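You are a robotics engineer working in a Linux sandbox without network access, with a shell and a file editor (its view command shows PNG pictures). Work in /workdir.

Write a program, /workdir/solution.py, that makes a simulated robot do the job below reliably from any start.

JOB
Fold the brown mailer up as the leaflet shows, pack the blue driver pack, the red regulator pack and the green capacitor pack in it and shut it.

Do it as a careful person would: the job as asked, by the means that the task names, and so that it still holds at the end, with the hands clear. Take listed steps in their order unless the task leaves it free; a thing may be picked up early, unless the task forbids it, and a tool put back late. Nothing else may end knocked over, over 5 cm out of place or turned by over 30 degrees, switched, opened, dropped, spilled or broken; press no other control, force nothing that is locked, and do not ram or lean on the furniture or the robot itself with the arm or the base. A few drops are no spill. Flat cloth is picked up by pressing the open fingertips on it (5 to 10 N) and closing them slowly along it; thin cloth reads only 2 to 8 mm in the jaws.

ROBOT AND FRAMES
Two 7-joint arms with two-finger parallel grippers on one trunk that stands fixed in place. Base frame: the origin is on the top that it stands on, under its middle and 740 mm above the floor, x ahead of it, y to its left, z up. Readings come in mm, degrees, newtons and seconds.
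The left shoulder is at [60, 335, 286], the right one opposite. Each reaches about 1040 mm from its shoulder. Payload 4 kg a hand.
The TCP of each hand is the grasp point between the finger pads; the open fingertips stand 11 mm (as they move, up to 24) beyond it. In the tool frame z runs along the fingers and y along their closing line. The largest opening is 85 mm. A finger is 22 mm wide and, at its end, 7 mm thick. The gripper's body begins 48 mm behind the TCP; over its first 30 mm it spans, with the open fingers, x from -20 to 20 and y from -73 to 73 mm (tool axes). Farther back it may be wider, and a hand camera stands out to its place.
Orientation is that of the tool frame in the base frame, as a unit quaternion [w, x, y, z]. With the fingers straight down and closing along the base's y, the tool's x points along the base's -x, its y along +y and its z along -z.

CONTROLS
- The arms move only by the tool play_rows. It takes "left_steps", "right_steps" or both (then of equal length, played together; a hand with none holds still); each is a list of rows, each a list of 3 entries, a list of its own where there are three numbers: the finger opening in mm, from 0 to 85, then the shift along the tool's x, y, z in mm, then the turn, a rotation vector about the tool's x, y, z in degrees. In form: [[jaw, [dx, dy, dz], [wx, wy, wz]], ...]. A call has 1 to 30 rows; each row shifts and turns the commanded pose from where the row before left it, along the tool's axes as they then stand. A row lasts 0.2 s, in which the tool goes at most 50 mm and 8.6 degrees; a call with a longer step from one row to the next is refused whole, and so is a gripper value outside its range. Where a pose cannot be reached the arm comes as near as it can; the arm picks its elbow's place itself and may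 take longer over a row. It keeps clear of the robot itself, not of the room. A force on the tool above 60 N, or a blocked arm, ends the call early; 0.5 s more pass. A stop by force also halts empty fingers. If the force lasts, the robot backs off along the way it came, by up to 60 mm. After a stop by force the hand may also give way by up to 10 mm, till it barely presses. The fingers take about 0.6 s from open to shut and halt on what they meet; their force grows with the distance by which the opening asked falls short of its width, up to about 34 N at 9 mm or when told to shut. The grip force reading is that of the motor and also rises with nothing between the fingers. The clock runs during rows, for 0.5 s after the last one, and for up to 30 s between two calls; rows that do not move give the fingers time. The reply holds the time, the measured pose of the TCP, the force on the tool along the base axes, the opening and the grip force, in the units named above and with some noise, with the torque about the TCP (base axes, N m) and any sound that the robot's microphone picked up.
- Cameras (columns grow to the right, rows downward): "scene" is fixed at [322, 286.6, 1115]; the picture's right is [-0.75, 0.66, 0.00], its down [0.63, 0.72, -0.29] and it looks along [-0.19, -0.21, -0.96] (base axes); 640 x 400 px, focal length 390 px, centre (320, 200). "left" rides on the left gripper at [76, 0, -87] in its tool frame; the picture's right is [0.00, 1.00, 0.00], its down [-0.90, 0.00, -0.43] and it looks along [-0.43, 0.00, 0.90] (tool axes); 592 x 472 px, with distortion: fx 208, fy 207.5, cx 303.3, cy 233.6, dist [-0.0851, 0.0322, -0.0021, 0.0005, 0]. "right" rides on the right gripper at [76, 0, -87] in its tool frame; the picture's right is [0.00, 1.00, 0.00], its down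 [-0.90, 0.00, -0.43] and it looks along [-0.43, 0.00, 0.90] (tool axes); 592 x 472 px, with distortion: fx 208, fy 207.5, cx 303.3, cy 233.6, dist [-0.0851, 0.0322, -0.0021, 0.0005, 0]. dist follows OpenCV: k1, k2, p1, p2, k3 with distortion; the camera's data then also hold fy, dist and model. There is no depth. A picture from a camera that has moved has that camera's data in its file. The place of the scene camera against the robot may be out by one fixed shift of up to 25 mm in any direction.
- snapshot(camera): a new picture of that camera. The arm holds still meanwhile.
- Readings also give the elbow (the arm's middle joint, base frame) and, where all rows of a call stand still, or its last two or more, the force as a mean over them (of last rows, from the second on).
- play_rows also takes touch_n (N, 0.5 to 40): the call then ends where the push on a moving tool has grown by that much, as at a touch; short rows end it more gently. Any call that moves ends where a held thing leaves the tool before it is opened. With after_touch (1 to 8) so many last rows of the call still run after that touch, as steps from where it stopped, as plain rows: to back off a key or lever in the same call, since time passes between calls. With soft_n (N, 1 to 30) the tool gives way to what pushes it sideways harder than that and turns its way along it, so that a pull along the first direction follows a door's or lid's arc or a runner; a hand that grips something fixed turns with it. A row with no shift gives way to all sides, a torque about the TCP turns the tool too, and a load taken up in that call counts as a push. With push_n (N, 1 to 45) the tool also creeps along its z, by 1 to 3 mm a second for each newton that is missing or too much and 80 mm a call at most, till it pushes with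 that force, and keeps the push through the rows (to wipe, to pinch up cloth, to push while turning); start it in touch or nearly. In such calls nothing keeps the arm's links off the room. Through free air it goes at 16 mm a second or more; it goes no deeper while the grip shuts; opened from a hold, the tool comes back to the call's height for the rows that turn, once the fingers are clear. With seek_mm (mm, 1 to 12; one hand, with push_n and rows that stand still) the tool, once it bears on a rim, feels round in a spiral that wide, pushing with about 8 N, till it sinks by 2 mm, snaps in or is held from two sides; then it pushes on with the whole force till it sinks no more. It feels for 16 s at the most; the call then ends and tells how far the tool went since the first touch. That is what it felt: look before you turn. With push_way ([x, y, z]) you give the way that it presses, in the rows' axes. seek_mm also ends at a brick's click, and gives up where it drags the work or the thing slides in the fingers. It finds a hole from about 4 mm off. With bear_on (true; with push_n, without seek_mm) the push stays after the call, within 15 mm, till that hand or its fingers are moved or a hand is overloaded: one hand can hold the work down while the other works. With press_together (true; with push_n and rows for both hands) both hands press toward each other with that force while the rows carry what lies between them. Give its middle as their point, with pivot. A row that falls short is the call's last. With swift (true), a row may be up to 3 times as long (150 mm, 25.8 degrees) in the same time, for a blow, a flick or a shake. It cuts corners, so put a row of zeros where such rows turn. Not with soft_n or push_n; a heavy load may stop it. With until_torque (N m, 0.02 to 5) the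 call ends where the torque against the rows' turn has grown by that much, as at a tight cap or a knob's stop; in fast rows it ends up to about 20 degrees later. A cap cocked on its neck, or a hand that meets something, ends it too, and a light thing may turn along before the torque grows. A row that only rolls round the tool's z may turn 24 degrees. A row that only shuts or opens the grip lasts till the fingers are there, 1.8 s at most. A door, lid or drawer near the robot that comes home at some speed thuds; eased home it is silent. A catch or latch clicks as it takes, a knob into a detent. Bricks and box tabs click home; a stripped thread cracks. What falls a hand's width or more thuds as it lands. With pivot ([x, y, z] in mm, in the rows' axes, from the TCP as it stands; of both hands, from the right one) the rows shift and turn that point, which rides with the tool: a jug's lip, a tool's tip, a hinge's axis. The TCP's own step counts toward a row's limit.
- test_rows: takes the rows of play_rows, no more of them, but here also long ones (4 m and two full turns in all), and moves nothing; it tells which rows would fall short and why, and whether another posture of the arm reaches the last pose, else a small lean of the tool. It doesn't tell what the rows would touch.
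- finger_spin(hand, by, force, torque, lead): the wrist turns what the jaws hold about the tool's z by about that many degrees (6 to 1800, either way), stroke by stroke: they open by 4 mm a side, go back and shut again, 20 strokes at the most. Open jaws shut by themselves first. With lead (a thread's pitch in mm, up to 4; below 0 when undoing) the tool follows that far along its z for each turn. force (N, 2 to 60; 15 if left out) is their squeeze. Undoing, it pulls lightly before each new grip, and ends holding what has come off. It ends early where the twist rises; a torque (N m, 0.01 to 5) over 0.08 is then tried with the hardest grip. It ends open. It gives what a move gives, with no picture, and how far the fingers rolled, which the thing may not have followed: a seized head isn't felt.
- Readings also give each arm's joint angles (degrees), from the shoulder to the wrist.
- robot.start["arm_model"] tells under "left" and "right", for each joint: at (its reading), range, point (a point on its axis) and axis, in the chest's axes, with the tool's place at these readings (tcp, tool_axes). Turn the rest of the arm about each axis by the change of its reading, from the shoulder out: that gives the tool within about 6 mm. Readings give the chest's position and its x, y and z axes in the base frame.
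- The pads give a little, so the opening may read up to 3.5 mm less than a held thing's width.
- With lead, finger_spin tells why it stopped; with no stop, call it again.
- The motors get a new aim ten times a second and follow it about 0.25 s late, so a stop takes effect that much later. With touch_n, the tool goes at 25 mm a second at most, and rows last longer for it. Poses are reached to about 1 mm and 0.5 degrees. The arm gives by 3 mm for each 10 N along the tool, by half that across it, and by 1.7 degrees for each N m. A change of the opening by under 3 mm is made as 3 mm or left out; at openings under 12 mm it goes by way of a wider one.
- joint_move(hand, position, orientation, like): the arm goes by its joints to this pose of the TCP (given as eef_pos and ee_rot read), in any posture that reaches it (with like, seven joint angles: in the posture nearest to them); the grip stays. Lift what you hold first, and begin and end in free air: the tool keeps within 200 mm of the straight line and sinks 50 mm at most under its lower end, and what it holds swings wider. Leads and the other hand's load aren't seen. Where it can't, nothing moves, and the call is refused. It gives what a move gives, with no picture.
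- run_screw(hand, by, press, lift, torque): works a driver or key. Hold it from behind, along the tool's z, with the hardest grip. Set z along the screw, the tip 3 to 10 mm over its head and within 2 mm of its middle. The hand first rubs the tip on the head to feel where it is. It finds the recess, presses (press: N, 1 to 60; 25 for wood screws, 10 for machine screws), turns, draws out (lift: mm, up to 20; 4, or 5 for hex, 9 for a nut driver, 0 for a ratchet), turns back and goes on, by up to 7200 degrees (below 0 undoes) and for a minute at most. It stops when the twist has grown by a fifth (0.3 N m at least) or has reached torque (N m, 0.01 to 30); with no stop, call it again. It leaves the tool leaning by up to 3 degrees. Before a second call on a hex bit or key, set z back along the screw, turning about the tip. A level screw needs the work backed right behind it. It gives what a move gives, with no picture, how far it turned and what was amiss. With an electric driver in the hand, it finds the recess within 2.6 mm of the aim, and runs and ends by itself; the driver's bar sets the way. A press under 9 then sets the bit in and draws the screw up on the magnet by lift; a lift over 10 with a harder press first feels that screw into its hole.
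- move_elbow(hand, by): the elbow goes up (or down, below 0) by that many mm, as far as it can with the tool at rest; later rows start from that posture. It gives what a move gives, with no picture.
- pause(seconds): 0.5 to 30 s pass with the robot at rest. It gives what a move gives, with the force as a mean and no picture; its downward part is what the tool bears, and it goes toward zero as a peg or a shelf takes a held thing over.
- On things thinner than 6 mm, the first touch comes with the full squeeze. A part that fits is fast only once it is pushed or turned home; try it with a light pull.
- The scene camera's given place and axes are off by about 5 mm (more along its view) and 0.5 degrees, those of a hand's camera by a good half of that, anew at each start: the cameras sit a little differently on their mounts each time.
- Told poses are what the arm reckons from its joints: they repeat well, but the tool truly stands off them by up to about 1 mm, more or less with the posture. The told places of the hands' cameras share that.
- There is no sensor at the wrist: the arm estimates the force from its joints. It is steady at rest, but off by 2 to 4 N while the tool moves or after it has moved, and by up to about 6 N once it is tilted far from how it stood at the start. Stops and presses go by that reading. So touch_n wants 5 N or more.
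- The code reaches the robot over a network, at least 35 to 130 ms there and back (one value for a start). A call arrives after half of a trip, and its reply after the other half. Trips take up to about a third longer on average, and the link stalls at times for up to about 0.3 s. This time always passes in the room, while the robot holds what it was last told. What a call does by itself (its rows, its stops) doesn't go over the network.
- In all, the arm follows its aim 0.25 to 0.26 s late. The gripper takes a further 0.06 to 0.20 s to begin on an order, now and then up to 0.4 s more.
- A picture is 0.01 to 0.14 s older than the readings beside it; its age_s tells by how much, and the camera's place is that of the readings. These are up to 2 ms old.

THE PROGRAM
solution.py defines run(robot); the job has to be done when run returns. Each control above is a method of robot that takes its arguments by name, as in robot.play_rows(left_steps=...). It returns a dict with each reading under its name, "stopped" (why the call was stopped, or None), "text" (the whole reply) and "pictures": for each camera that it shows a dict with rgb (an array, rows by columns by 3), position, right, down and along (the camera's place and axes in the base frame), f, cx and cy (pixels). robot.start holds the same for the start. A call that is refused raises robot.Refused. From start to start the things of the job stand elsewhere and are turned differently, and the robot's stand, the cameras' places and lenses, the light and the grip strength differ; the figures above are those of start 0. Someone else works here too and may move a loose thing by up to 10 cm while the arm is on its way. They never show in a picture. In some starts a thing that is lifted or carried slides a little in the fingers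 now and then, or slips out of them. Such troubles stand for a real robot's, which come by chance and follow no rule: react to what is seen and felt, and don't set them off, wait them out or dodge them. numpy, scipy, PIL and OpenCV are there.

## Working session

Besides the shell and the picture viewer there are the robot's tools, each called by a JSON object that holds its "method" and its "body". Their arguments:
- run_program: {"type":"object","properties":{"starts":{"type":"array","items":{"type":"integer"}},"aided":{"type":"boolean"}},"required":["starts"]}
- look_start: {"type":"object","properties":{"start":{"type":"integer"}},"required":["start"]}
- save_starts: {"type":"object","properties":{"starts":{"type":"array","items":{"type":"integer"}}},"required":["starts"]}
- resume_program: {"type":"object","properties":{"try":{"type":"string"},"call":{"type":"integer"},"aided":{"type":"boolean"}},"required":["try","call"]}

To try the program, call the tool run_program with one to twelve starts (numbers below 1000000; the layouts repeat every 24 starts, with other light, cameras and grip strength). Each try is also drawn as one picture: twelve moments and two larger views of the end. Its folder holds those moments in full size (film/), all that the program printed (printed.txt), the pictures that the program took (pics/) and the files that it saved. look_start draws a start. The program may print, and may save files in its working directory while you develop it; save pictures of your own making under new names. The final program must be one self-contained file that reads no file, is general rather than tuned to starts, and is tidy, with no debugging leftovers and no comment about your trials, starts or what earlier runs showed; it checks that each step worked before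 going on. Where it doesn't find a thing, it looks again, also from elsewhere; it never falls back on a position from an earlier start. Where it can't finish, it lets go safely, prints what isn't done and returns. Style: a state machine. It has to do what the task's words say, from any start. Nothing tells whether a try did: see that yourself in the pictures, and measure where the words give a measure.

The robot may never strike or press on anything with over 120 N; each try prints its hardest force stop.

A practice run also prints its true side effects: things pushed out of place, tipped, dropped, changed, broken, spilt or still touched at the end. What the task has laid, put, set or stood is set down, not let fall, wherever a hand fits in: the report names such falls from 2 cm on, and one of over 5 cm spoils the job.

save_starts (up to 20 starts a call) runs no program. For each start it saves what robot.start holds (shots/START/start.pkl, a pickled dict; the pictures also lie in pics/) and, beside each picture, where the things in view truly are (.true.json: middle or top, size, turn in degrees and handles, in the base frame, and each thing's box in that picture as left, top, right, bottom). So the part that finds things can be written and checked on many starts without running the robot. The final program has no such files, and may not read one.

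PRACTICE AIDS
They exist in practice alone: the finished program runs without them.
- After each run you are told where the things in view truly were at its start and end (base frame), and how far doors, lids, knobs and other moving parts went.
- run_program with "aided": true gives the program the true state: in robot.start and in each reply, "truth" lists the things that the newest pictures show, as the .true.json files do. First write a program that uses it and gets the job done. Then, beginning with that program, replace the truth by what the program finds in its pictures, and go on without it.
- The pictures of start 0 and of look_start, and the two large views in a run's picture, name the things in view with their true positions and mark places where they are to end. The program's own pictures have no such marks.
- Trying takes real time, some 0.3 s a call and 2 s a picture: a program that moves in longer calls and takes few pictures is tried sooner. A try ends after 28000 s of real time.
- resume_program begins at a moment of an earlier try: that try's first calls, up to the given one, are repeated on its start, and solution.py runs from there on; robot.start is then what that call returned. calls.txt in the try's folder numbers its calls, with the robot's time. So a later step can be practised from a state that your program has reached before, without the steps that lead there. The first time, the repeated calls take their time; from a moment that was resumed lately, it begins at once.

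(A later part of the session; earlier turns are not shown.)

View /workdir/tmp/gap.png

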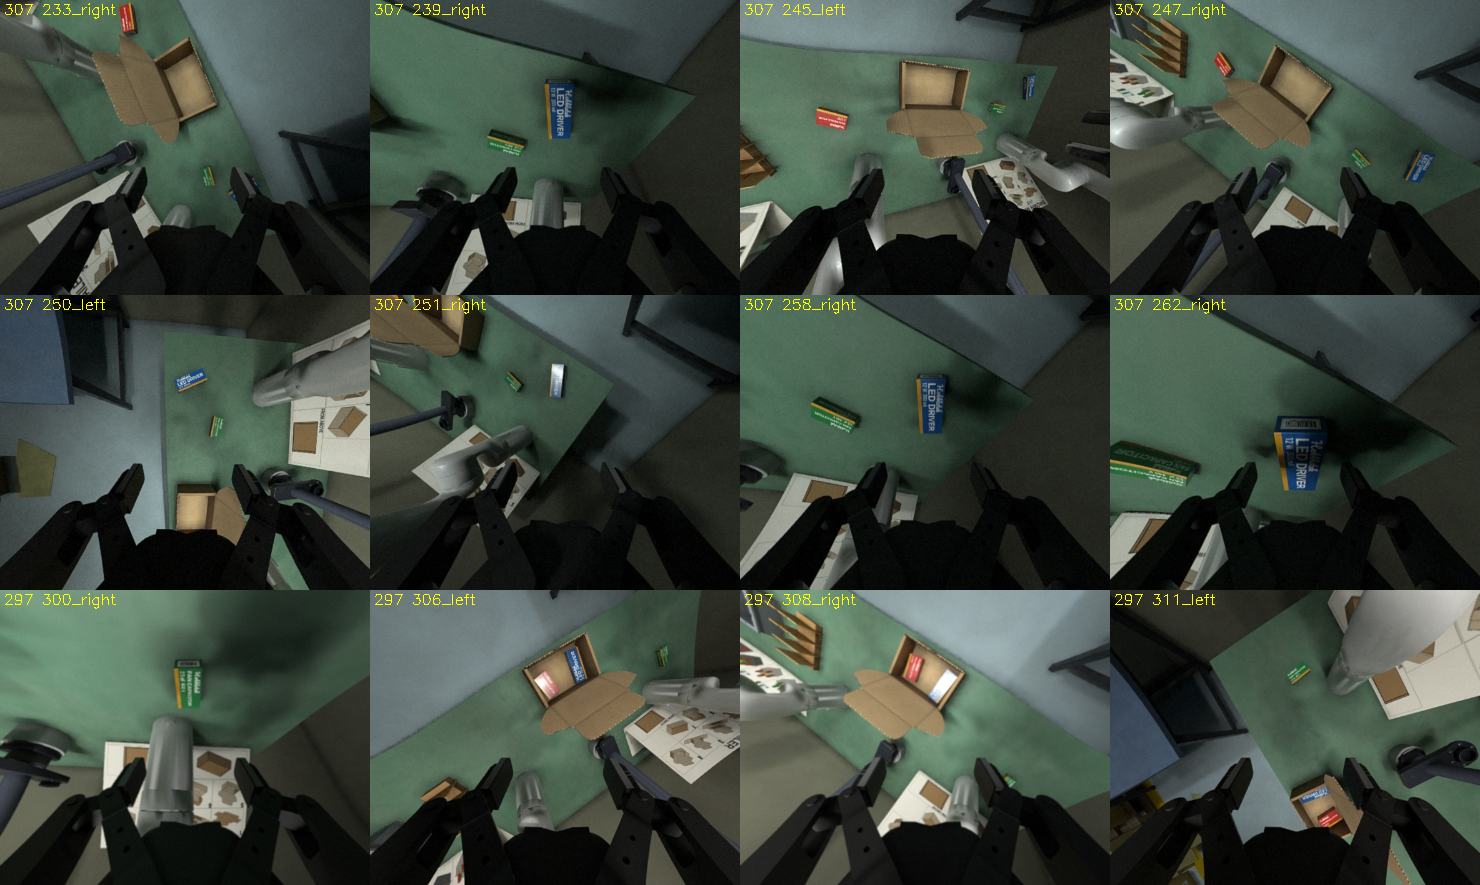

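{"method": "run_program", "body": {"starts": [313,290,291,292,293,298,299,300]}}

```text
start 313: the program ran to its end; ended at 1191 s after 480 calls; force stops 0; side effects: none; picture: runs/082_start313/film.png
truly, at the start (base frame, mm): brown mailer middle [133.0, -49.0, 2.0], turned -87.0 degrees; blue driver pack middle [270.0, 323.0, 11.0], turned -20.0 degrees; brown mailer inside top [137.0, -49.0, 3.0], turned -87.0 degrees; red regulator pack middle [333.0, -305.0, 11.0], turned -164.0 degrees; green capacitor pack middle [239.0, 219.0, 11.0], turned -104.0 degrees; leaflet middle [475.0, 315.0, 133.0], turned -79.0 degrees; brown mailer tuck flap middle [404.0, -36.0, 2.0], turned to -0.0 degrees (shut 90.0, open 0.0); brown mailer right lid wing middle [322.0, -152.0, 2.0], turned to 0.0 degrees (shut 90.0, open 0.0); brown mailer lid middle [317.0, -40.0, 2.0], turned to -0.0 degrees (shut 90.0, open 0.0); brown mailer left lid wing middle [311.0, 72.0, 2.0], turned to 0.0 degrees (shut 90.0, open 0.0); brown mailer right back ear middle [230.0, -166.0, 2.0], turned to 0.0 degrees (shut 90.0, open 0.0); brown mailer back wall middle [226.0, -44.0, 2.0], turned to -0.0 degrees (shut 90.0, open 0.0); brown mailer left back ear middle [218.0, 77.0, 2.0], turned to 0.0 degrees (shut 90.0, open 0.0); brown mailer right outer wall middle [140.0, -181.0, 2.0], turned to -0.0 degrees (shut 90.0, open 0.0); brown mailer right wall top middle [141.0, -218.0, 2.0], turned to 0.0 degrees (shut 90.0, open 0.0); brown mailer right inner wall middle [143.0, -254.0, 2.0], turned to 0.0 degrees (shut 90.0, open 0.0)
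truly, at the end (base frame, mm): brown mailer left wall top middle [468.0, -91.0, 69.0], turned to 87.7 degrees (shut 90.0, open 0.0); brown mailer right wall top middle [278.0, -93.0, 69.0], turned to 82.2 degrees (shut 90.0, open 0.0); brown mailer lid middle [373.0, -93.0, 66.0], turned to 91.2 degrees (shut 90.0, open 0.0); brown mailer front wall middle [372.0, -33.0, 35.0], turned to 89.3 degrees (shut 90.0, open 0.0); brown mailer tuck flap middle [372.0, -36.0, 34.0], turned to 88.5 degrees (shut 90.0, open 0.0); brown mailer back wall middle [374.0, -151.0, 35.0], turned to 91.1 degrees (shut 90.0, open 0.0); brown mailer left lid wing middle [460.0, -92.0, 41.0], turned to 89.8 degrees (shut 90.0, open 0.0); brown mailer left inner wall middle [464.0, -91.0, 36.0], turned to 91.7 degrees (shut 90.0, open 0.0); brown mailer left outer wall middle [472.0, -91.0, 35.0], turned to 89.6 degrees (shut 90.0, open 0.0); brown mailer right lid wing middle [286.0, -94.0, 41.0], turned to 90.6 degrees (shut 90.0, open 0.0); brown mailer right inner wall middle [282.0, -93.0, 36.0], turned to 97.1 degrees (shut 90.0, open 0.0); brown mailer right outer wall middle [275.0, -93.0, 35.0], turned to 89.6 degrees (shut 90.0, open 0.0); leaflet middle [475.0, 315.0, 133.0], turned -79.0 degrees
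truly, parts that move: brown mailer tuck flap turns from 90 (shut) to 0 (open) degrees: -0 at the start, -0 to 118.4 on the way, 88.5 at the end; brown mailer right lid wing turns from 90 (shut) to 0 (open) degrees: 0 at the start, 0 to 154.3 on the way, 90.6 at the end; brown mailer lid turns from 90 (shut) to 0 (open) degrees: -0 at the start, -40.8 to 91.5 on the way, 91.2 at the end; brown mailer left lid wing turns from 90 (shut) to 0 (open) degrees: 0 at the start, 0 to 153.7 on the way, 89.8 at the end; brown mailer right back ear turns from 90 (shut) to 0 (open) degrees: 0 at the start, 0 to 148.5 on the way, 89.5 at the end; brown mailer back wall turns from 90 (shut) to 0 (open) degrees: -0 at the start, -0.1 to 132.1 on the way, 91.1 at the end; brown mailer left back ear turns from 90 (shut) to 0 (open) degrees: 0 at the start, 0 to 150.9 on the way, 89.5 at the end; brown mailer right outer wall turns from 90 (shut) to 0 (open) degrees: -0 at the start, -0 to 90.4 on the way, 89.6 at the end
The mailer is folded, packed and shut.

start 290: the program ran to its end; ended at 1280 s after 527 calls; force stops 0; side effects: none; picture: runs/082_start290/film.png
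truly, at the start (base frame, mm): brown mailer middle [151.0, -6.0, 2.0], turned -104.0 degrees; blue driver pack middle [55.0, 206.0, 11.0], turned 1.0 degrees; brown mailer inside top [155.0, -7.0, 3.0], turned -104.0 degrees; red regulator pack middle [179.0, -416.0, 11.0], turned 180.0 degrees; green capacitor pack middle [214.0, 363.0, 11.0], turned 48.0 degrees; leaflet middle [428.0, 330.0, 133.0], turned -85.0 degrees; brown mailer left lid wing middle [357.0, 57.0, 2.0], turned to 0.0 degrees (shut 90.0, open 0.0); brown mailer tuck flap middle [414.0, -73.0, 2.0], turned to -0.0 degrees (shut 90.0, open 0.0); brown mailer left back ear middle [270.0, 89.0, 2.0], turned to 0.0 degrees (shut 90.0, open 0.0); brown mailer left inner wall middle [202.0, 193.0, 2.0], turned to 0.0 degrees (shut 90.0, open 0.0); brown mailer lid middle [329.0, -52.0, 2.0], turned to -0.0 degrees (shut 90.0, open 0.0); brown mailer left wall top middle [193.0, 157.0, 2.0], turned to 0.0 degrees (shut 90.0, open 0.0); brown mailer left outer wall middle [184.0, 122.0, 2.0], turned to -0.0 degrees (shut 90.0, open 0.0); brown mailer right lid wing middle [302.0, -160.0, 2.0], turned to 0.0 degrees (shut 90.0, open 0.0); brown mailer back wall middle [241.0, -29.0, 2.0], turned to -0.0 degrees (shut 90.0, open 0.0); brown mailer right back ear middle [210.0, -146.0, 2.0], turned to 0.0 degrees (shut 90.0, open 0.0)
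truly, at the end (base frame, mm): brown mailer lid middle [418.0, -97.0, 66.0], turned to 91.1 degrees (shut 90.0, open 0.0); brown mailer left wall top middle [497.0, -150.0, 69.0], turned to 83.4 degrees (shut 90.0, open 0.0); brown mailer front wall middle [452.0, -48.0, 35.0], turned to 89.2 degrees (shut 90.0, open 0.0); brown mailer tuck flap middle [450.0, -50.0, 34.0], turned to 88.5 degrees (shut 90.0, open 0.0); brown mailer back wall middle [386.0, -145.0, 35.0], turned to 91.1 degrees (shut 90.0, open 0.0); brown mailer right wall top middle [340.0, -44.0, 69.0], turned to 89.6 degrees (shut 90.0, open 0.0); brown mailer left lid wing middle [490.0, -147.0, 41.0], turned to 89.4 degrees (shut 90.0, open 0.0); brown mailer left inner wall middle [494.0, -148.0, 36.0], turned to 95.9 degrees (shut 90.0, open 0.0); brown mailer left outer wall middle [500.0, -152.0, 35.0], turned to 89.6 degrees (shut 90.0, open 0.0); brown mailer right lid wing middle [346.0, -49.0, 41.0], turned to 89.9 degrees (shut 90.0, open 0.0); brown mailer right inner wall middle [343.0, -46.0, 36.0], turned to 89.8 degrees (shut 90.0, open 0.0); brown mailer right outer wall middle [337.0, -42.0, 35.0], turned to 89.6 degrees (shut 90.0, open 0.0); leaflet middle [428.0, 330.0, 133.0], turned -85.0 degrees
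truly, parts that move: brown mailer left lid wing turns from 90 (shut) to 0 (open) degrees: 0 at the start, 0 to 152 on the way, 89.4 at the end; brown mailer tuck flap turns from 90 (shut) to 0 (open) degrees: -0 at the start, -0.1 to 121.6 on the way, 88.5 at the end; brown mailer left back ear turns from 90 (shut) to 0 (open) degrees: 0 at the start, -0.1 to 148.4 on the way, 89.5 at the end; brown mailer left inner wall turns from 90 (shut) to 0 (open) degrees: 0 at the start, 0 to 98.6 on the way, 95.9 at the end; brown mailer lid turns from 90 (shut) to 0 (open) degrees: -0 at the start, -42.4 to 91.2 on the way, 91.1 at the end; brown mailer left wall top turns from 90 (shut) to 0 (open) degrees: 0 at the start, 0 to 99.5 on the way, 83.4 at the end; brown mailer left outer wall turns from 90 (shut) to 0 (open) degrees: -0 at the start, -0 to 90.3 on the way, 89.6 at the end; brown mailer right lid wing turns from 90 (shut) to 0 (open) degrees: 0 at the start, 0 to 152.9 on the way, 89.9 at the end
Trouble with the front wall: the mailer is not where it was
Trouble with the side walls: the joints of the left arm do not allow the move
The mailer is folded, packed and shut.

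start 291: the program ran to its end; ended at 944 s after 409 calls; force stops 1, the hardest at 60 N; side effects: none; picture: runs/082_start291/film.png
truly, at the start (base frame, mm): brown mailer middle [280.0, -150.0, 2.0], turned 123.0 degrees; blue driver pack middle [231.0, -439.0, 11.0], turned 179.0 degrees; brown mailer inside top [277.0, -152.0, 3.0], turned 123.0 degrees; red regulator pack middle [168.0, 283.0, 11.0], turned 6.0 degrees; green capacitor pack middle [145.0, -556.0, 11.0], turned -153.0 degrees; brown mailer front wall middle [357.0, -99.0, 2.0], turned to 0.0 degrees (shut 90.0, open 0.0); brown mailer left front ear middle [423.0, -201.0, 2.0], turned to -0.0 degrees (shut 90.0, open 0.0); brown mailer right front ear middle [289.0, 1.0, 2.0], turned to -0.0 degrees (shut 90.0, open 0.0); brown mailer left inner wall middle [393.0, -321.0, 2.0], turned to 0.0 degrees (shut 90.0, open 0.0); brown mailer left outer wall middle [353.0, -260.0, 2.0], turned to -0.0 degrees (shut 90.0, open 0.0); brown mailer left wall top middle [373.0, -291.0, 2.0], turned to 0.0 degrees (shut 90.0, open 0.0); brown mailer right outer wall middle [207.0, -40.0, 2.0], turned to -0.0 degrees (shut 90.0, open 0.0); brown mailer right wall top middle [187.0, -9.0, 2.0], turned to 0.0 degrees (shut 90.0, open 0.0); brown mailer back wall middle [203.0, -201.0, 2.0], turned to -0.0 degrees (shut 90.0, open 0.0); brown mailer left back ear middle [271.0, -302.0, 2.0], turned to 0.0 degrees (shut 90.0, open 0.0)
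truly, at the end (base frame, mm): brown mailer right wall top middle [337.0, 62.0, 69.0], turned to 85.6 degrees (shut 90.0, open 0.0); brown mailer left wall top middle [350.0, -128.0, 69.0], turned to 89.1 degrees (shut 90.0, open 0.0); brown mailer lid middle [343.0, -33.0, 66.0], turned to 91.1 degrees (shut 90.0, open 0.0); brown mailer right lid wing middle [337.0, 54.0, 41.0], turned to 90.1 degrees (shut 90.0, open 0.0); brown mailer left lid wing middle [349.0, -120.0, 41.0], turned to 89.6 degrees (shut 90.0, open 0.0); brown mailer right inner wall middle [337.0, 59.0, 36.0], turned to 93.8 degrees (shut 90.0, open 0.0); brown mailer right outer wall middle [337.0, 66.0, 35.0], turned to 89.6 degrees (shut 90.0, open 0.0); brown mailer left outer wall middle [351.0, -131.0, 35.0], turned to 89.6 degrees (shut 90.0, open 0.0); brown mailer left inner wall middle [350.0, -124.0, 36.0], turned to 90.3 degrees (shut 90.0, open 0.0); brown mailer back wall middle [285.0, -37.0, 35.0], turned to 91.1 degrees (shut 90.0, open 0.0); brown mailer tuck flap middle [400.0, -29.0, 34.0], turned to 88.5 degrees (shut 90.0, open 0.0); brown mailer front wall middle [403.0, -28.0, 35.0], turned to 89.3 degrees (shut 90.0, open 0.0)
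truly, parts that move: brown mailer front wall turns from 90 (shut) to 0 (open) degrees: 0 at the start, 0 to 152.1 on the way, 89.3 at the end; brown mailer left front ear turns from 90 (shut) to 0 (open) degrees: -0 at the start, -48.1 to 155.7 on the way, 89.5 at the end; brown mailer right front ear turns from 90 (shut) to 0 (open) degrees: -0 at the start, -48.1 to 154 on the way, 89.5 at the end; brown mailer left inner wall turns from 90 (shut) to 0 (open) degrees: 0 at the start, 0 to 98.8 on the way, 90.3 at the end; brown mailer left outer wall turns from 90 (shut) to 0 (open) degrees: -0 at the start, -0 to 90.4 on the way, 89.6 at the end; brown mailer left wall top turns from 90 (shut) to 0 (open) degrees: 0 at the start, 0 to 99.7 on the way, 89.1 at the end; brown mailer right outer wall turns from 90 (shut) to 0 (open) degrees: -0 at the start, -0 to 90.4 on the way, 89.6 at the end; brown mailer right wall top turns from 90 (shut) to 0 (open) degrees: 0 at the start, 0 to 99.5 on the way, 85.6 at the end
Trouble with the front wall: stopped in row 14 (right hand): the force on the tool passed its limit at 60 N (the readings are from after the stop); the commanded pose is now the measured one
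Trouble with the back wall: the joints of the left arm do not allow the move
The mailer is folded, packed and shut.

start 292: the program ran to its end; ended at 1135 s after 461 calls; force stops 0; side effects: none; picture: runs/082_start292/film.png
truly, at the start (base frame, mm): brown mailer middle [197.0, 367.0, 2.0], turned -100.0 degrees; blue driver pack middle [46.0, 730.0, 11.0], turned -81.0 degrees; brown mailer inside top [200.0, 366.0, 3.0], turned -100.0 degrees; red regulator pack middle [228.0, 41.0, 11.0], turned 120.0 degrees; green capacitor pack middle [306.0, 679.0, 11.0], turned 46.0 degrees; leaflet middle [482.0, -429.0, 133.0], turned -90.0 degrees; leaflet middle [512.0, 729.0, 133.0], turned -93.0 degrees; brown mailer left lid wing middle [397.0, 445.0, 2.0], turned to 0.0 degrees (shut 90.0, open 0.0); brown mailer left back ear middle [308.0, 470.0, 2.0], turned to 0.0 degrees (shut 90.0, open 0.0); card divider middle [246.0, -200.0, 48.0], turned -90.0 degrees; brown mailer left inner wall middle [232.0, 569.0, 2.0], turned to 0.0 degrees (shut 90.0, open 0.0); brown mailer left wall top middle [226.0, 533.0, 2.0], turned to 0.0 degrees (shut 90.0, open 0.0); card divider middle [202.0, -200.0, 48.0], turned -90.0 degrees; brown mailer tuck flap middle [463.0, 319.0, 2.0], turned to -0.0 degrees (shut 90.0, open 0.0); brown mailer lid middle [377.0, 335.0, 2.0], turned to -0.0 degrees (shut 90.0, open 0.0); brown mailer left outer wall middle [220.0, 497.0, 2.0], turned to -0.0 degrees (shut 90.0, open 0.0)
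truly, at the end (base frame, mm): brown mailer left wall top middle [364.0, -20.0, 69.0], turned to 81.6 degrees (shut 90.0, open 0.0); brown mailer right wall top middle [369.0, 170.0, 69.0], turned to 87.1 degrees (shut 90.0, open 0.0); brown mailer lid middle [366.0, 75.0, 66.0], turned to 91.2 degrees (shut 90.0, open 0.0); brown mailer left lid wing middle [363.0, -12.0, 41.0], turned to 89.4 degrees (shut 90.0, open 0.0); brown mailer right lid wing middle [368.0, 162.0, 41.0], turned to 89.4 degrees (shut 90.0, open 0.0); brown mailer left inner wall middle [364.0, -16.0, 37.0], turned to 97.7 degrees (shut 90.0, open 0.0); brown mailer left outer wall middle [364.0, -23.0, 35.0], turned to 89.6 degrees (shut 90.0, open 0.0); brown mailer right inner wall middle [369.0, 166.0, 36.0], turned to 92.3 degrees (shut 90.0, open 0.0); brown mailer right outer wall middle [369.0, 173.0, 35.0], turned to 89.6 degrees (shut 90.0, open 0.0); brown mailer back wall middle [308.0, 77.0, 35.0], turned to 91.0 degrees (shut 90.0, open 0.0); card divider middle [246.0, -200.0, 48.0], turned -90.0 degrees; brown mailer tuck flap middle [423.0, 74.0, 34.0], turned to 88.4 degrees (shut 90.0, open 0.0); brown mailer front wall middle [426.0, 73.0, 35.0], turned to 89.4 degrees (shut 90.0, open 0.0); card divider middle [202.0, -200.0, 48.0], turned -90.0 degrees; card divider middle [158.0, -200.0, 48.0], turned -90.0 degrees; divider block middle [180.0, -200.0, 13.0], turned -90.0 degrees
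truly, parts that move: brown mailer left lid wing turns from 90 (shut) to 0 (open) degrees: 0 at the start, 0 to 151.9 on the way, 89.4 at the end; brown mailer left back ear turns from 90 (shut) to 0 (open) degrees: 0 at the start, 0 to 149.9 on the way, 89.5 at the end; brown mailer left inner wall turns from 90 (shut) to 0 (open) degrees: 0 at the start, 0 to 98.6 on the way, 97.7 at the end; brown mailer left wall top turns from 90 (shut) to 0 (open) degrees: 0 at the start, 0 to 99.7 on the way, 81.6 at the end; brown mailer tuck flap turns from 90 (shut) to 0 (open) degrees: -0 at the start, -0 to 116.5 on the way, 88.4 at the end; brown mailer lid turns from 90 (shut) to 0 (open) degrees: -0 at the start, -41.8 to 91.4 on the way, 91.2 at the end; brown mailer left outer wall turns from 90 (shut) to 0 (open) degrees: -0 at the start, -0 to 90.4 on the way, 89.6 at the end; brown mailer back wall turns from 90 (shut) to 0 (open) degrees: -0 at the start, -0 to 132.4 on the way, 91 at the end
The mailer is folded, packed and shut.

start 293: the program ran to its end; ended at 1048 s after 426 calls; force stops 0; side effects: none; picture: runs/082_start293/film.png
truly, at the start (base frame, mm): brown mailer middle [340.0, -168.0, 2.0], turned 80.0 degrees; blue driver pack middle [115.0, -560.0, 11.0], turned 48.0 degrees; brown mailer inside top [336.0, -167.0, 3.0], turned 80.0 degrees; red regulator pack middle [173.0, 149.0, 11.0], turned -174.0 degrees; green capacitor pack middle [278.0, -595.0, 11.0], turned -70.0 degrees; brown mailer right front ear middle [451.0, -64.0, 2.0], turned to -0.0 degrees (shut 90.0, open 0.0); brown mailer front wall middle [431.0, -184.0, 2.0], turned to 0.0 degrees (shut 90.0, open 0.0); brown mailer right outer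 wall middle [363.0, -38.0, 2.0], turned to -0.0 degrees (shut 90.0, open 0.0); brown mailer right wall top middle [369.0, -1.0, 2.0], turned to 0.0 degrees (shut 90.0, open 0.0); brown mailer right inner wall middle [375.0, 34.0, 2.0], turned to 0.0 degrees (shut 90.0, open 0.0); brown mailer left front ear middle [408.0, -303.0, 2.0], turned to -0.0 degrees (shut 90.0, open 0.0); brown mailer right back ear middle [271.0, -32.0, 2.0], turned to 0.0 degrees (shut 90.0, open 0.0); brown mailer back wall middle [248.0, -152.0, 2.0], turned to -0.0 degrees (shut 90.0, open 0.0); brown mailer left outer wall middle [317.0, -298.0, 2.0], turned to -0.0 degrees (shut 90.0, open 0.0)
truly, at the end (base frame, mm): brown mailer left wall top middle [472.0, 33.0, 69.0], turned to 88.0 degrees (shut 90.0, open 0.0); brown mailer right wall top middle [282.0, 20.0, 69.0], turned to 85.4 degrees (shut 90.0, open 0.0); brown mailer lid middle [377.0, 26.0, 66.0], turned to 91.2 degrees (shut 90.0, open 0.0); brown mailer back wall middle [381.0, -32.0, 35.0], turned to 91.1 degrees (shut 90.0, open 0.0); brown mailer left lid wing middle [464.0, 32.0, 41.0], turned to 89.9 degrees (shut 90.0, open 0.0); brown mailer front wall middle [373.0, 86.0, 35.0], turned to 89.3 degrees (shut 90.0, open 0.0); brown mailer left inner wall middle [468.0, 33.0, 36.0], turned to 91.3 degrees (shut 90.0, open 0.0); brown mailer left outer wall middle [475.0, 33.0, 35.0], turned to 89.6 degrees (shut 90.0, open 0.0); brown mailer right inner wall middle [286.0, 20.0, 36.0], turned to 94.0 degrees (shut 90.0, open 0.0); brown mailer right outer wall middle [279.0, 20.0, 35.0], turned to 89.6 degrees (shut 90.0, open 0.0); card divider middle [286.0, 400.0, 48.0], turned 90.0 degrees; card divider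 middle [242.0, 400.0, 48.0], turned 90.0 degrees
truly, parts that move: brown mailer right front ear turns from 90 (shut) to 0 (open) degrees: -0 at the start, -54.2 to 155.7 on the way, 89.5 at the end; brown mailer front wall turns from 90 (shut) to 0 (open) degrees: 0 at the start, 0 to 153.8 on the way, 89.3 at the end; brown mailer right outer wall turns from 90 (shut) to 0 (open) degrees: -0 at the start, -0.1 to 90.4 on the way, 89.6 at the end; brown mailer right wall top turns from 90 (shut) to 0 (open) degrees: 0 at the start, 0 to 99.4 on the way, 85.4 at the end; brown mailer right inner wall turns from 90 (shut) to 0 (open) degrees: 0 at the start, 0 to 97.2 on the way, 94 at the end; brown mailer left front ear turns from 90 (shut) to 0 (open) degrees: -0 at the start, -54.2 to 155.4 on the way, 89.5 at the end; brown mailer right back ear turns from 90 (shut) to 0 (open) degrees: 0 at the start, 0 to 147.5 on the way, 89.5 at the end; brown mailer back wall turns from 90 (shut) to 0 (open) degrees: -0 at the start, -0 to 130.5 on the way, 91.1 at the end
Trouble with packing: the green pack is not between the fingers
The mailer is folded, packed and shut.

start 298: the program ran to its end; ended at 1118 s after 469 calls; force stops 0; side effects: none; picture: runs/082_start298/film.png
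truly, at the start (base frame, mm): brown mailer middle [180.0, 61.0, 2.0], turned 97.0 degrees; blue driver pack middle [188.0, -295.0, 11.0], turned -60.0 degrees; brown mailer inside top [176.0, 60.0, 3.0], turned 97.0 degrees; red regulator pack middle [260.0, 390.0, 11.0], turned -81.0 degrees; green capacitor pack middle [70.0, -165.0, 11.0], turned 145.0 degrees; brown mailer right front ear middle [255.0, 193.0, 2.0], turned to -0.0 degrees (shut 90.0, open 0.0); brown mailer left front ear middle [286.0, -48.0, 2.0], turned to -0.0 degrees (shut 90.0, open 0.0); brown mailer left wall top middle [201.0, -107.0, 2.0], turned to 0.0 degrees (shut 90.0, open 0.0); brown mailer left outer wall middle [197.0, -70.0, 2.0], turned to -0.0 degrees (shut 90.0, open 0.0); brown mailer left inner wall middle [206.0, -143.0, 2.0], turned to 0.0 degrees (shut 90.0, open 0.0); brown mailer front wall middle [271.0, 73.0, 2.0], turned to 0.0 degrees (shut 90.0, open 0.0); brown mailer right inner wall middle [154.0, 264.0, 2.0], turned to 0.0 degrees (shut 90.0, open 0.0); brown mailer right wall top middle [158.0, 228.0, 2.0], turned to 0.0 degrees (shut 90.0, open 0.0); brown mailer right outer wall middle [163.0, 192.0, 2.0], turned to -0.0 degrees (shut 90.0, open 0.0); brown mailer left back ear middle [105.0, -71.0, 2.0], turned to 0.0 degrees (shut 90.0, open 0.0); brown mailer back wall middle [88.0, 49.0, 2.0], turned to -0.0 degrees (shut 90.0, open 0.0)
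truly, at the end (base frame, mm): brown mailer right wall top middle [325.0, 164.0, 69.0], turned to 87.3 degrees (shut 90.0, open 0.0); brown mailer left wall top middle [297.0, -24.0, 69.0], turned to 87.6 degrees (shut 90.0, open 0.0); brown mailer right lid wing middle [322.0, 155.0, 41.0], turned to 93.4 degrees (shut 90.0, open 0.0); brown mailer right outer wall middle [325.0, 167.0, 35.0], turned to 89.6 degrees (shut 90.0, open 0.0); brown mailer lid middle [311.0, 70.0, 66.0], turned to 91.2 degrees (shut 90.0, open 0.0); brown mailer right inner wall middle [324.0, 160.0, 36.0], turned to 92.1 degrees (shut 90.0, open 0.0); brown mailer left lid wing middle [297.0, -16.0, 41.0], turned to 90.1 degrees (shut 90.0, open 0.0); brown mailer left outer wall middle [297.0, -28.0, 35.0], turned to 89.6 degrees (shut 90.0, open 0.0); brown mailer left inner wall middle [298.0, -21.0, 36.0], turned to 91.8 degrees (shut 90.0, open 0.0); brown mailer back wall middle [253.0, 78.0, 35.0], turned to 91.1 degrees (shut 90.0, open 0.0); brown mailer front wall middle [370.0, 61.0, 35.0], turned to 89.2 degrees (shut 90.0, open 0.0); brown mailer tuck flap middle [367.0, 62.0, 34.0], turned to 88.5 degrees (shut 90.0, open 0.0)
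truly, parts that move: brown mailer right front ear turns from 90 (shut) to 0 (open) degrees: -0 at the start, -54.5 to 157.3 on the way, 89.5 at the end; brown mailer left front ear turns from 90 (shut) to 0 (open) degrees: -0 at the start, -54.5 to 153.8 on the way, 89.5 at the end; brown mailer left wall top turns from 90 (shut) to 0 (open) degrees: 0 at the start, 0 to 99.6 on the way, 87.6 at the end; brown mailer left outer wall turns from 90 (shut) to 0 (open) degrees: -0 at the start, -0 to 90.4 on the way, 89.6 at the end; brown mailer left inner wall turns from 90 (shut) to 0 (open) degrees: 0 at the start, 0 to 97.5 on the way, 91.8 at the end; brown mailer front wall turns from 90 (shut) to 0 (open) degrees: 0 at the start, 0 to 153.9 on the way, 89.2 at the end; brown mailer right inner wall turns from 90 (shut) to 0 (open) degrees: 0 at the start, 0 to 97.5 on the way, 92.1 at the end; brown mailer right wall top turns from 90 (shut) to 0 (open) degrees: 0 at the start, 0 to 99.7 on the way, 87.3 at the end
Trouble with clearing the work place: the blue pack is not between the fingers
Trouble with clearing the work place: the blue pack is not between the fingers
The mailer is folded, packed and shut.

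start 299: the program ran to its end; ended at 1017 s after 419 calls; force stops 0; side effects: none; picture: runs/082_start299/film.png
truly, at the start (base frame, mm): brown mailer middle [339.0, -232.0, 2.0], turned 74.0 degrees; blue driver pack middle [101.0, -596.0, 11.0], turned -9.0 degrees; brown mailer inside top [335.0, -231.0, 3.0], turned 74.0 degrees; red regulator pack middle [211.0, 110.0, 11.0], turned -47.0 degrees; green capacitor pack middle [168.0, -468.0, 11.0], turned 17.0 degrees; brown mailer right inner wall middle [394.0, -34.0, 2.0], turned to 0.0 degrees (shut 90.0, open 0.0); brown mailer right wall top middle [384.0, -69.0, 2.0], turned to 0.0 degrees (shut 90.0, open 0.0); brown mailer right outer wall middle [374.0, -104.0, 2.0], turned to -0.0 degrees (shut 90.0, open 0.0); brown mailer right back ear middle [284.0, -90.0, 2.0], turned to 0.0 degrees (shut 90.0, open 0.0); brown mailer right front ear middle [459.0, -139.0, 2.0], turned to -0.0 degrees (shut 90.0, open 0.0); brown mailer right lid wing middle [192.0, -75.0, 2.0], turned to 0.0 degrees (shut 90.0, open 0.0); brown mailer back wall middle [250.0, -207.0, 2.0], turned to -0.0 degrees (shut 90.0, open 0.0); brown mailer front wall middle [428.0, -256.0, 2.0], turned to 0.0 degrees (shut 90.0, open 0.0); brown mailer lid middle [162.0, -183.0, 2.0], turned to -0.0 degrees (shut 90.0, open 0.0); brown mailer tuck flap middle [78.0, -159.0, 2.0], turned to -0.0 degrees (shut 90.0, open 0.0); brown mailer left back ear middle [219.0, -324.0, 2.0], turned to 0.0 degrees (shut 90.0, open 0.0)
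truly, at the end (base frame, mm): brown mailer right wall top middle [479.0, -117.0, 69.0], turned to 84.8 degrees (shut 90.0, open 0.0); brown mailer left wall top middle [288.0, -113.0, 69.0], turned to 87.7 degrees (shut 90.0, open 0.0); brown mailer lid middle [384.0, -114.0, 66.0], turned to 91.4 degrees (shut 90.0, open 0.0); brown mailer back wall middle [385.0, -56.0, 35.0], turned to 90.8 degrees (shut 90.0, open 0.0); brown mailer right lid wing middle [471.0, -116.0, 41.0], turned to 89.1 degrees (shut 90.0, open 0.0); brown mailer front wall middle [382.0, -174.0, 35.0], turned to 89.6 degrees (shut 90.0, open 0.0); brown mailer tuck flap middle [382.0, -171.0, 34.0], turned to 88.2 degrees (shut 90.0, open 0.0); brown mailer right inner wall middle [475.0, -117.0, 36.0], turned to 94.6 degrees (shut 90.0, open 0.0); brown mailer right outer wall middle [482.0, -117.0, 35.0], turned to 89.6 degrees (shut 90.0, open 0.0); brown mailer left inner wall middle [292.0, -113.0, 36.0], turned to 91.6 degrees (shut 90.0, open 0.0); brown mailer left outer wall middle [285.0, -112.0, 35.0], turned to 89.6 degrees (shut 90.0, open 0.0)
truly, parts that move: brown mailer right inner wall turns from 90 (shut) to 0 (open) degrees: 0 at the start, 0 to 99.3 on the way, 94.6 at the end; brown mailer right wall top turns from 90 (shut) to 0 (open) degrees: 0 at the start, 0 to 99.7 on the way, 84.8 at the end; brown mailer right outer wall turns from 90 (shut) to 0 (open) degrees: -0 at the start, -0.1 to 90.4 on the way, 89.6 at the end; brown mailer right back ear turns from 90 (shut) to 0 (open) degrees: 0 at the start, 0 to 148.6 on the way, 89.5 at the end; brown mailer right front ear turns from 90 (shut) to 0 (open) degrees: -0 at the start, -52 to 151.7 on the way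, 89.5 at the end; brown mailer right lid wing turns from 90 (shut) to 0 (open) degrees: 0 at the start, 0 to 153.1 on the way, 89.1 at the end; brown mailer back wall turns from 90 (shut) to 0 (open) degrees: -0 at the start, -0 to 130.2 on the way, 90.8 at the end; brown mailer front wall turns from 90 (shut) to 0 (open) degrees: 0 at the start, 0 to 153.2 on the way, 89.6 at the end
The mailer is folded, packed and shut.

start 300: the program ran to its end; ended at 938 s after 394 calls; force stops 0; side effects: none; picture: runs/082_start300/film.png
truly, at the start (base frame, mm): brown mailer middle [240.0, 62.0, 2.0], turned 73.0 degrees; blue driver pack middle [211.0, -263.0, 11.0], turned -22.0 degrees; brown mailer inside top [237.0, 63.0, 3.0], turned 73.0 degrees; red regulator pack middle [204.0, 362.0, 11.0], turned -163.0 degrees; green capacitor pack middle [71.0, -169.0, 11.0], turned 85.0 degrees; brown mailer left front ear middle [292.0, -81.0, 2.0], turned to -0.0 degrees (shut 90.0, open 0.0); brown mailer front wall middle [329.0, 34.0, 2.0], turned to 0.0 degrees (shut 90.0, open 0.0); brown mailer right inner wall middle [301.0, 258.0, 2.0], turned to 0.0 degrees (shut 90.0, open 0.0); brown mailer right front ear middle [364.0, 151.0, 2.0], turned to -0.0 degrees (shut 90.0, open 0.0); brown mailer right wall top middle [291.0, 223.0, 2.0], turned to 0.0 degrees (shut 90.0, open 0.0); brown mailer right outer wall middle [280.0, 188.0, 2.0], turned to -0.0 degrees (shut 90.0, open 0.0); brown mailer left outer wall middle [201.0, -64.0, 2.0], turned to -0.0 degrees (shut 90.0, open 0.0); brown mailer left wall top middle [190.0, -99.0, 2.0], turned to 0.0 degrees (shut 90.0, open 0.0); brown mailer left inner wall middle [180.0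, -134.0, 2.0], turned to 0.0 degrees (shut 90.0, open 0.0)
truly, at the end (base frame, mm): brown mailer left wall top middle [340.0, -79.0, 69.0], turned to 83.6 degrees (shut 90.0, open 0.0); brown mailer right wall top middle [369.0, 110.0, 68.0], turned to 91.0 degrees (shut 90.0, open 0.0); brown mailer lid middle [354.0, 15.0, 66.0], turned to 91.2 degrees (shut 90.0, open 0.0); brown mailer left lid wing middle [340.0, -71.0, 41.0], turned to 89.8 degrees (shut 90.0, open 0.0); brown mailer right lid wing middle [367.0, 101.0, 41.0], turned to 90.9 degrees (shut 90.0, open 0.0); brown mailer left inner wall middle [341.0, -75.0, 36.0], turned to 95.7 degrees (shut 90.0, open 0.0); brown mailer left outer wall middle [340.0, -82.0, 35.0], turned to 89.6 degrees (shut 90.0, open 0.0); brown mailer right outer wall middle [369.0, 113.0, 35.0], turned to 89.6 degrees (shut 90.0, open 0.0); brown mailer right inner wall middle [368.0, 106.0, 35.0], turned to 88.4 degrees (shut 90.0, open 0.0); brown mailer back wall middle [297.0, 24.0, 35.0], turned to 91.1 degrees (shut 90.0, open 0.0); brown mailer front wall middle [413.0, 6.0, 35.0], turned to 89.3 degrees (shut 90.0, open 0.0); brown mailer tuck flap middle [410.0, 7.0, 34.0], turned to 88.4 degrees (shut 90.0, open 0.0)
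truly, parts that move: brown mailer left front ear turns from 90 (shut) to 0 (open) degrees: -0 at the start, -49.2 to 156.1 on the way, 89.5 at the end; brown mailer front wall turns from 90 (shut) to 0 (open) degrees: 0 at the start, 0 to 152.4 on the way, 89.3 at the end; brown mailer right inner wall turns from 90 (shut) to 0 (open) degrees: 0 at the start, 0 to 99 on the way, 88.4 at the end; brown mailer right front ear turns from 90 (shut) to 0 (open) degrees: -0 at the start, -49.2 to 153.4 on the way, 89.5 at the end; brown mailer right wall top turns from 90 (shut) to 0 (open) degrees: 0 at the start, 0 to 99.7 on the way, 91 at the end; brown mailer right outer wall turns from 90 (shut) to 0 (open) degrees: -0 at the start, -0 to 90.4 on the way, 89.6 at the end; brown mailer left outer wall turns from 90 (shut) to 0 (open) degrees: -0 at the start, -0 to 90.4 on the way, 89.6 at the end; brown mailer left wall top turns from 90 (shut) to 0 (open) degrees: 0 at the start, 0 to 99.2 on the way, 83.6 at the end
The mailer is folded, packed and shut.
```

```bash
cd /workdir && md5sum solution.py && cp solution.py old/solution_082.py && python3 tmp/inbox2.py 082 && python3 tmp/inbox.py 082 && ls -la tmp/inbox*.png
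```

```text
ad235356e775cd1a9d3eeb058e285fd3  solution.py
-rw-r--r-- 1 agent agent 1508723 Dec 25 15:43 tmp/inbox.png
-rw-r--r-- 1 agent agent  927812 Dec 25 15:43 tmp/inbox0.png
-rw-r--r-- 1 agent agent 1924735 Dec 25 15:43 tmp/inbox1.png
```

View /workdir/tmp/inbox.png

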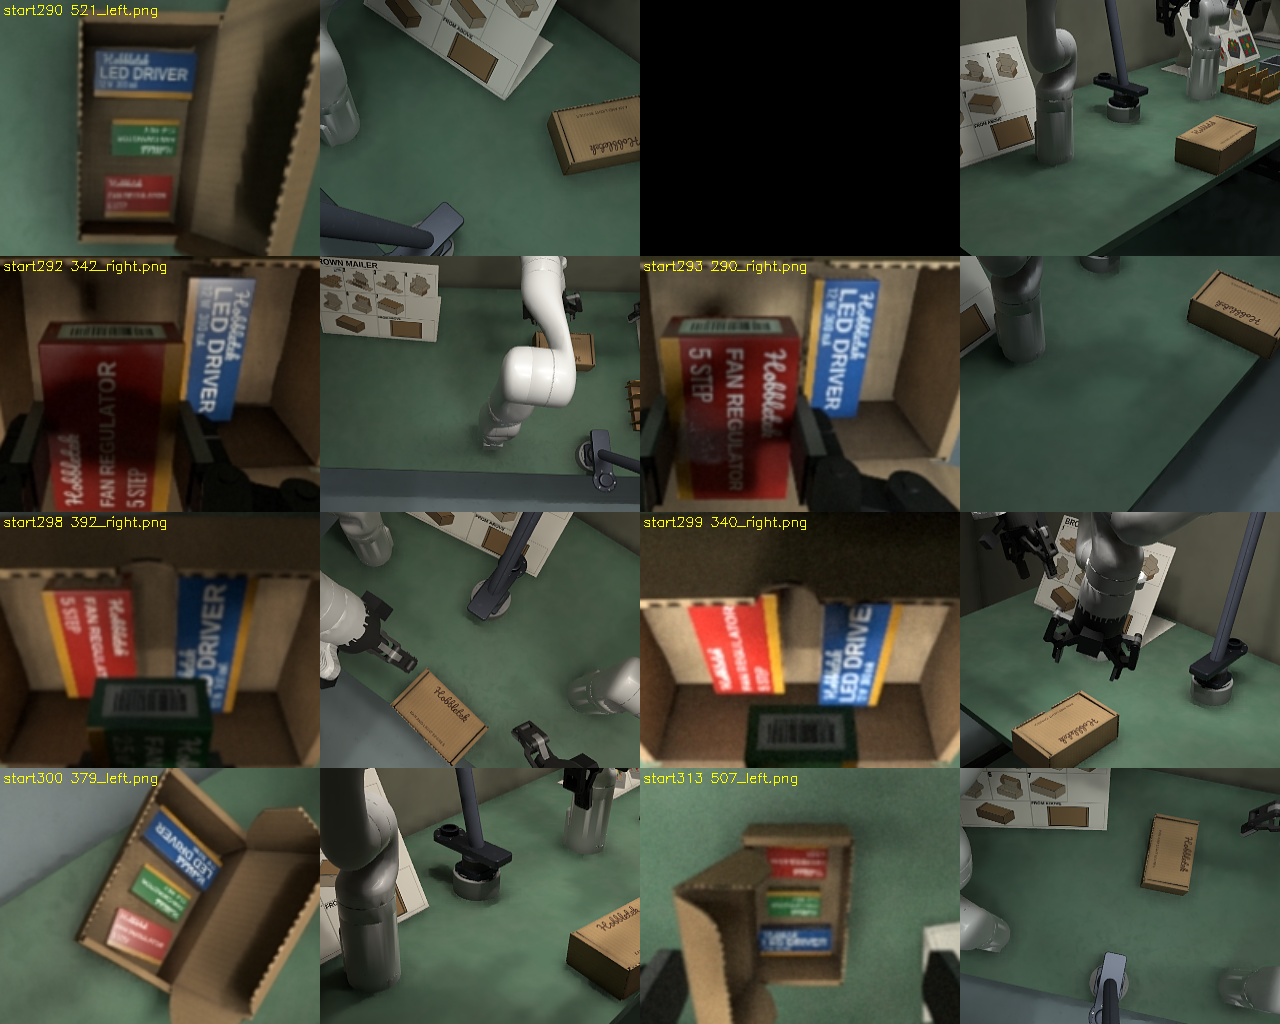

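View /workdir/tmp/inbox0.png

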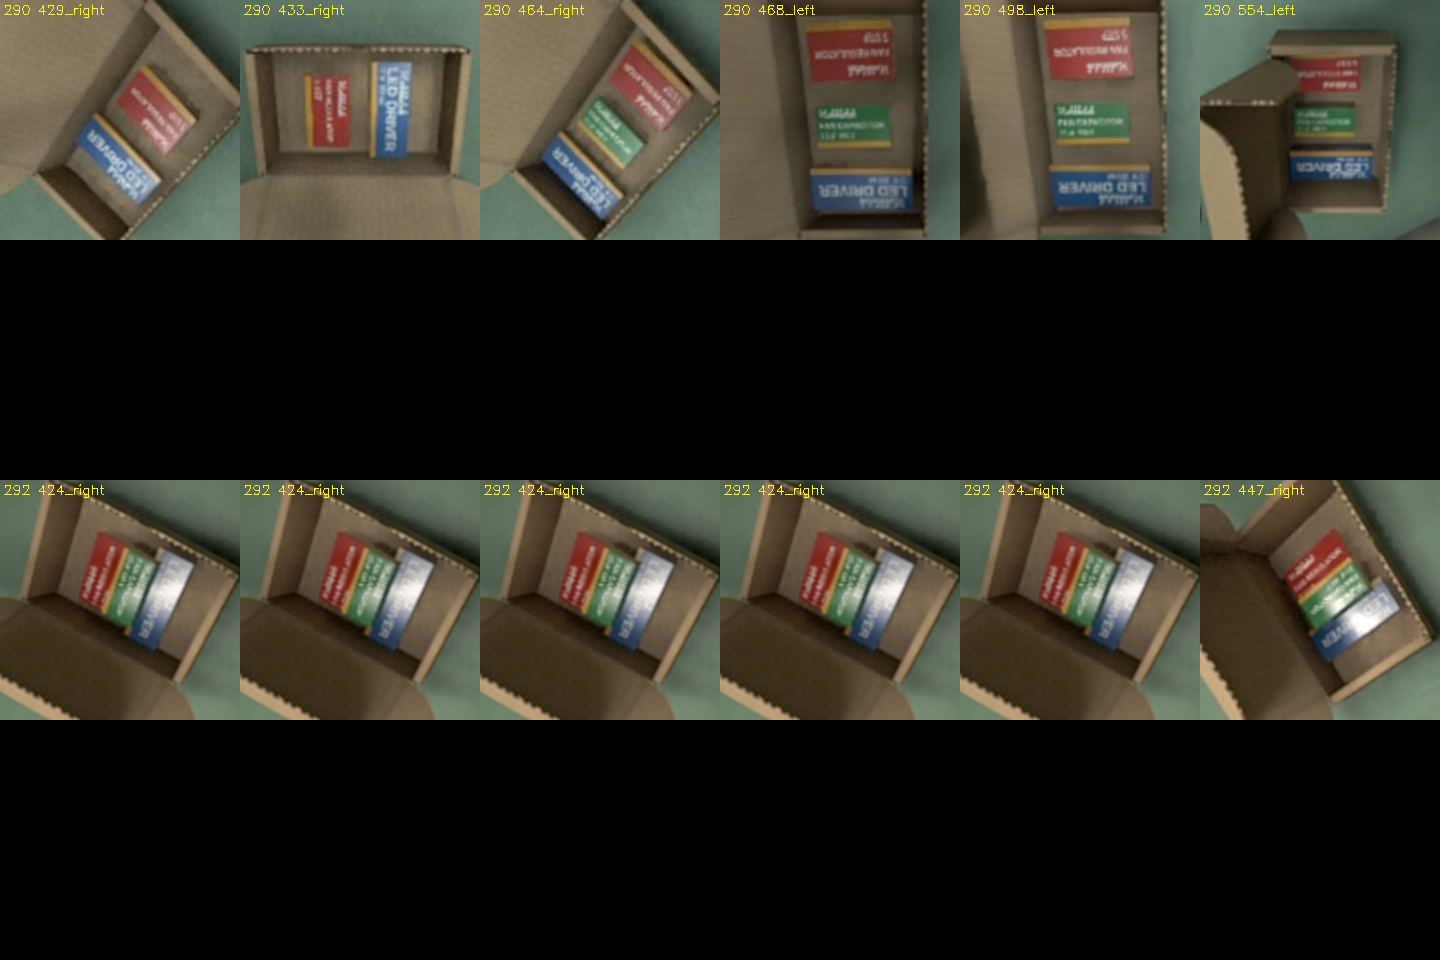

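```bash
cd /workdir && cat tmp/inbox2.py; ls runs | tail -12
```

```text
# per try: high views in which blue and red lie together (in the box); shows several over time
import sys,glob,json,cv2,numpy as np
rows=[]
for d in sorted(glob.glob(f'/workdir/runs/{sys.argv[1]}_*')):
    fs=sorted(glob.glob(d+'/pics/*.png'),key=lambda f:int(f.split('/')[-1].split('_')[0])); C=[]
    for i,f in enumerate(fs):
        if i<len(fs)*0.45: continue
        j=json.load(open(f[:-4]+'.json'))
        if j['position'][2]<330: continue
        im=cv2.imread(f); h=cv2.cvtColor(im,cv2.COLOR_BGR2HSV).astype(int); H,S,V=h[...,0],h[...,1],h[...,2]
        red=((H<6)|(H>172))&(S>140)&(V>40); blue=(H>98)&(H<122)&(S>140)&(V>40)
        n,l,st,c=cv2.connectedComponentsWithStats(cv2.dilate(np.uint8(red),np.ones((5,5))));R=[(c[k],red[l==k].sum()) for k in range(1,n)]
        n,l,st,c=cv2.connectedComponentsWithStats(cv2.dilate(np.uint8(blue),np.ones((5,5))));B=[(c[k],blue[l==k].sum()) for k in range(1,n)]
        P=[((r+b)/2,min(a,e)*2+a+e) for r,a in R for b,e in B if a>50 and e>50 and 20<np.hypot(*(r-b))<85]
        if P: p=max(P,key=lambda x:x[1]); C.append((f,p[0],p[1]))
    if C:
        top=sorted(x[2] for x in C)[len(C)//2]; G=[x for x in C if x[2]>=0.75*top]
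        pick=[G[int(k)] for k in np.linspace(0,len(G)-1,6)]
    else: pick=[]
    row=[]
    for f,c,_ in pick:
        im=cv2.copyMakeBorder(cv2.imread(f),120,120,120,120,cv2.BORDER_CONSTANT); x,y=int(c[0])+120,int(c[1])+120
        t=cv2.resize(im[y-66:y+66,x-66:x+66],(240,240),interpolation=cv2.INTER_CUBIC); t=np.uint8(255*(t/255)**0.75)
        cv2.putText(t,d.split('start')[-1]+' '+f.split('/')[-1][:-4],(3,14),0,.45,(0,255,255),1); row.append(t)
    rows.append(np.hstack(row+[np.zeros((240,240,3),np.uint8)]*(6-len(row))))
for k in range(0,len(rows),4): cv2.imwrite(f'/workdir/tmp/inbox{k//4}.png',np.vstack(rows[k:k+4]))
081_start297
081_start303
081_start306
081_start307
082_start290
082_start291
082_start292
082_start293
082_start298
082_start299
082_start300
082_start313
```

```bash
cd /workdir && for s in 291 292 293 298 299; do echo "== $s"; cat runs/082_start$s/printed.txt | cut -c1-160 | tail -25; ls runs/082_start$s/film; done; sed -n '/def part_packs/,/^    def [a-z_]*(.*\n/p' dev/h_job.py | head -5; grep -n "def part_packs" dev/*.py
```

```text
== 291
Trouble with the front wall: stopped in row 14 (right hand): the force on the tool passed its limit at 60 N (the readings are from after the stop); the commande
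Trouble with the back wall: the joints of the left arm do not allow the move
The mailer is folded, packed and shut.
00_0s.png
01_38s.png
02_78s.png
03_114s.png
04_152s.png
05_222s.png
06_297s.png
07_414s.png
08_520s.png
09_721s.png
10_850s.png
11_944s.png
== 292
The mailer is folded, packed and shut.
00_0s.png
01_43s.png
02_78s.png
03_127s.png
04_192s.png
05_274s.png
06_350s.png
07_482s.png
08_679s.png
09_882s.png
10_988s.png
11_1135s.png
== 293
Trouble with packing: the green pack is not between the fingers
The mailer is folded, packed and shut.
00_0s.png
01_39s.png
02_76s.png
03_120s.png
04_173s.png
05_247s.png
06_317s.png
07_459s.png
08_647s.png
09_842s.png
10_939s.png
11_1048s.png
== 298
Trouble with clearing the work place: the blue pack is not between the fingers
Trouble with clearing the work place: the blue pack is not between the fingers
The mailer is folded, packed and shut.
00_0s.png
01_42s.png
02_79s.png
03_125s.png
04_184s.png
05_276s.png
06_350s.png
07_484s.png
08_671s.png
09_882s.png
10_981s.png
11_1118s.png
== 299
The mailer is folded, packed and shut.
00_0s.png
01_40s.png
02_77s.png
03_122s.png
04_174s.png
05_253s.png
06_320s.png
07_448s.png
08_616s.png
09_808s.png
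10_900s.png
11_1017s.png
    def part_packs(self, hand, path):
        """Feels down between the first two packs with shut fingers and opens them, which slides those apart."""
        self.hover(hand, self.place.poses(path))
        self.confirm(hand)
        over, down, opened, _ = self.place.poses(path)
dev/h_job.py:476:    def part_packs(self, hand, path):
```

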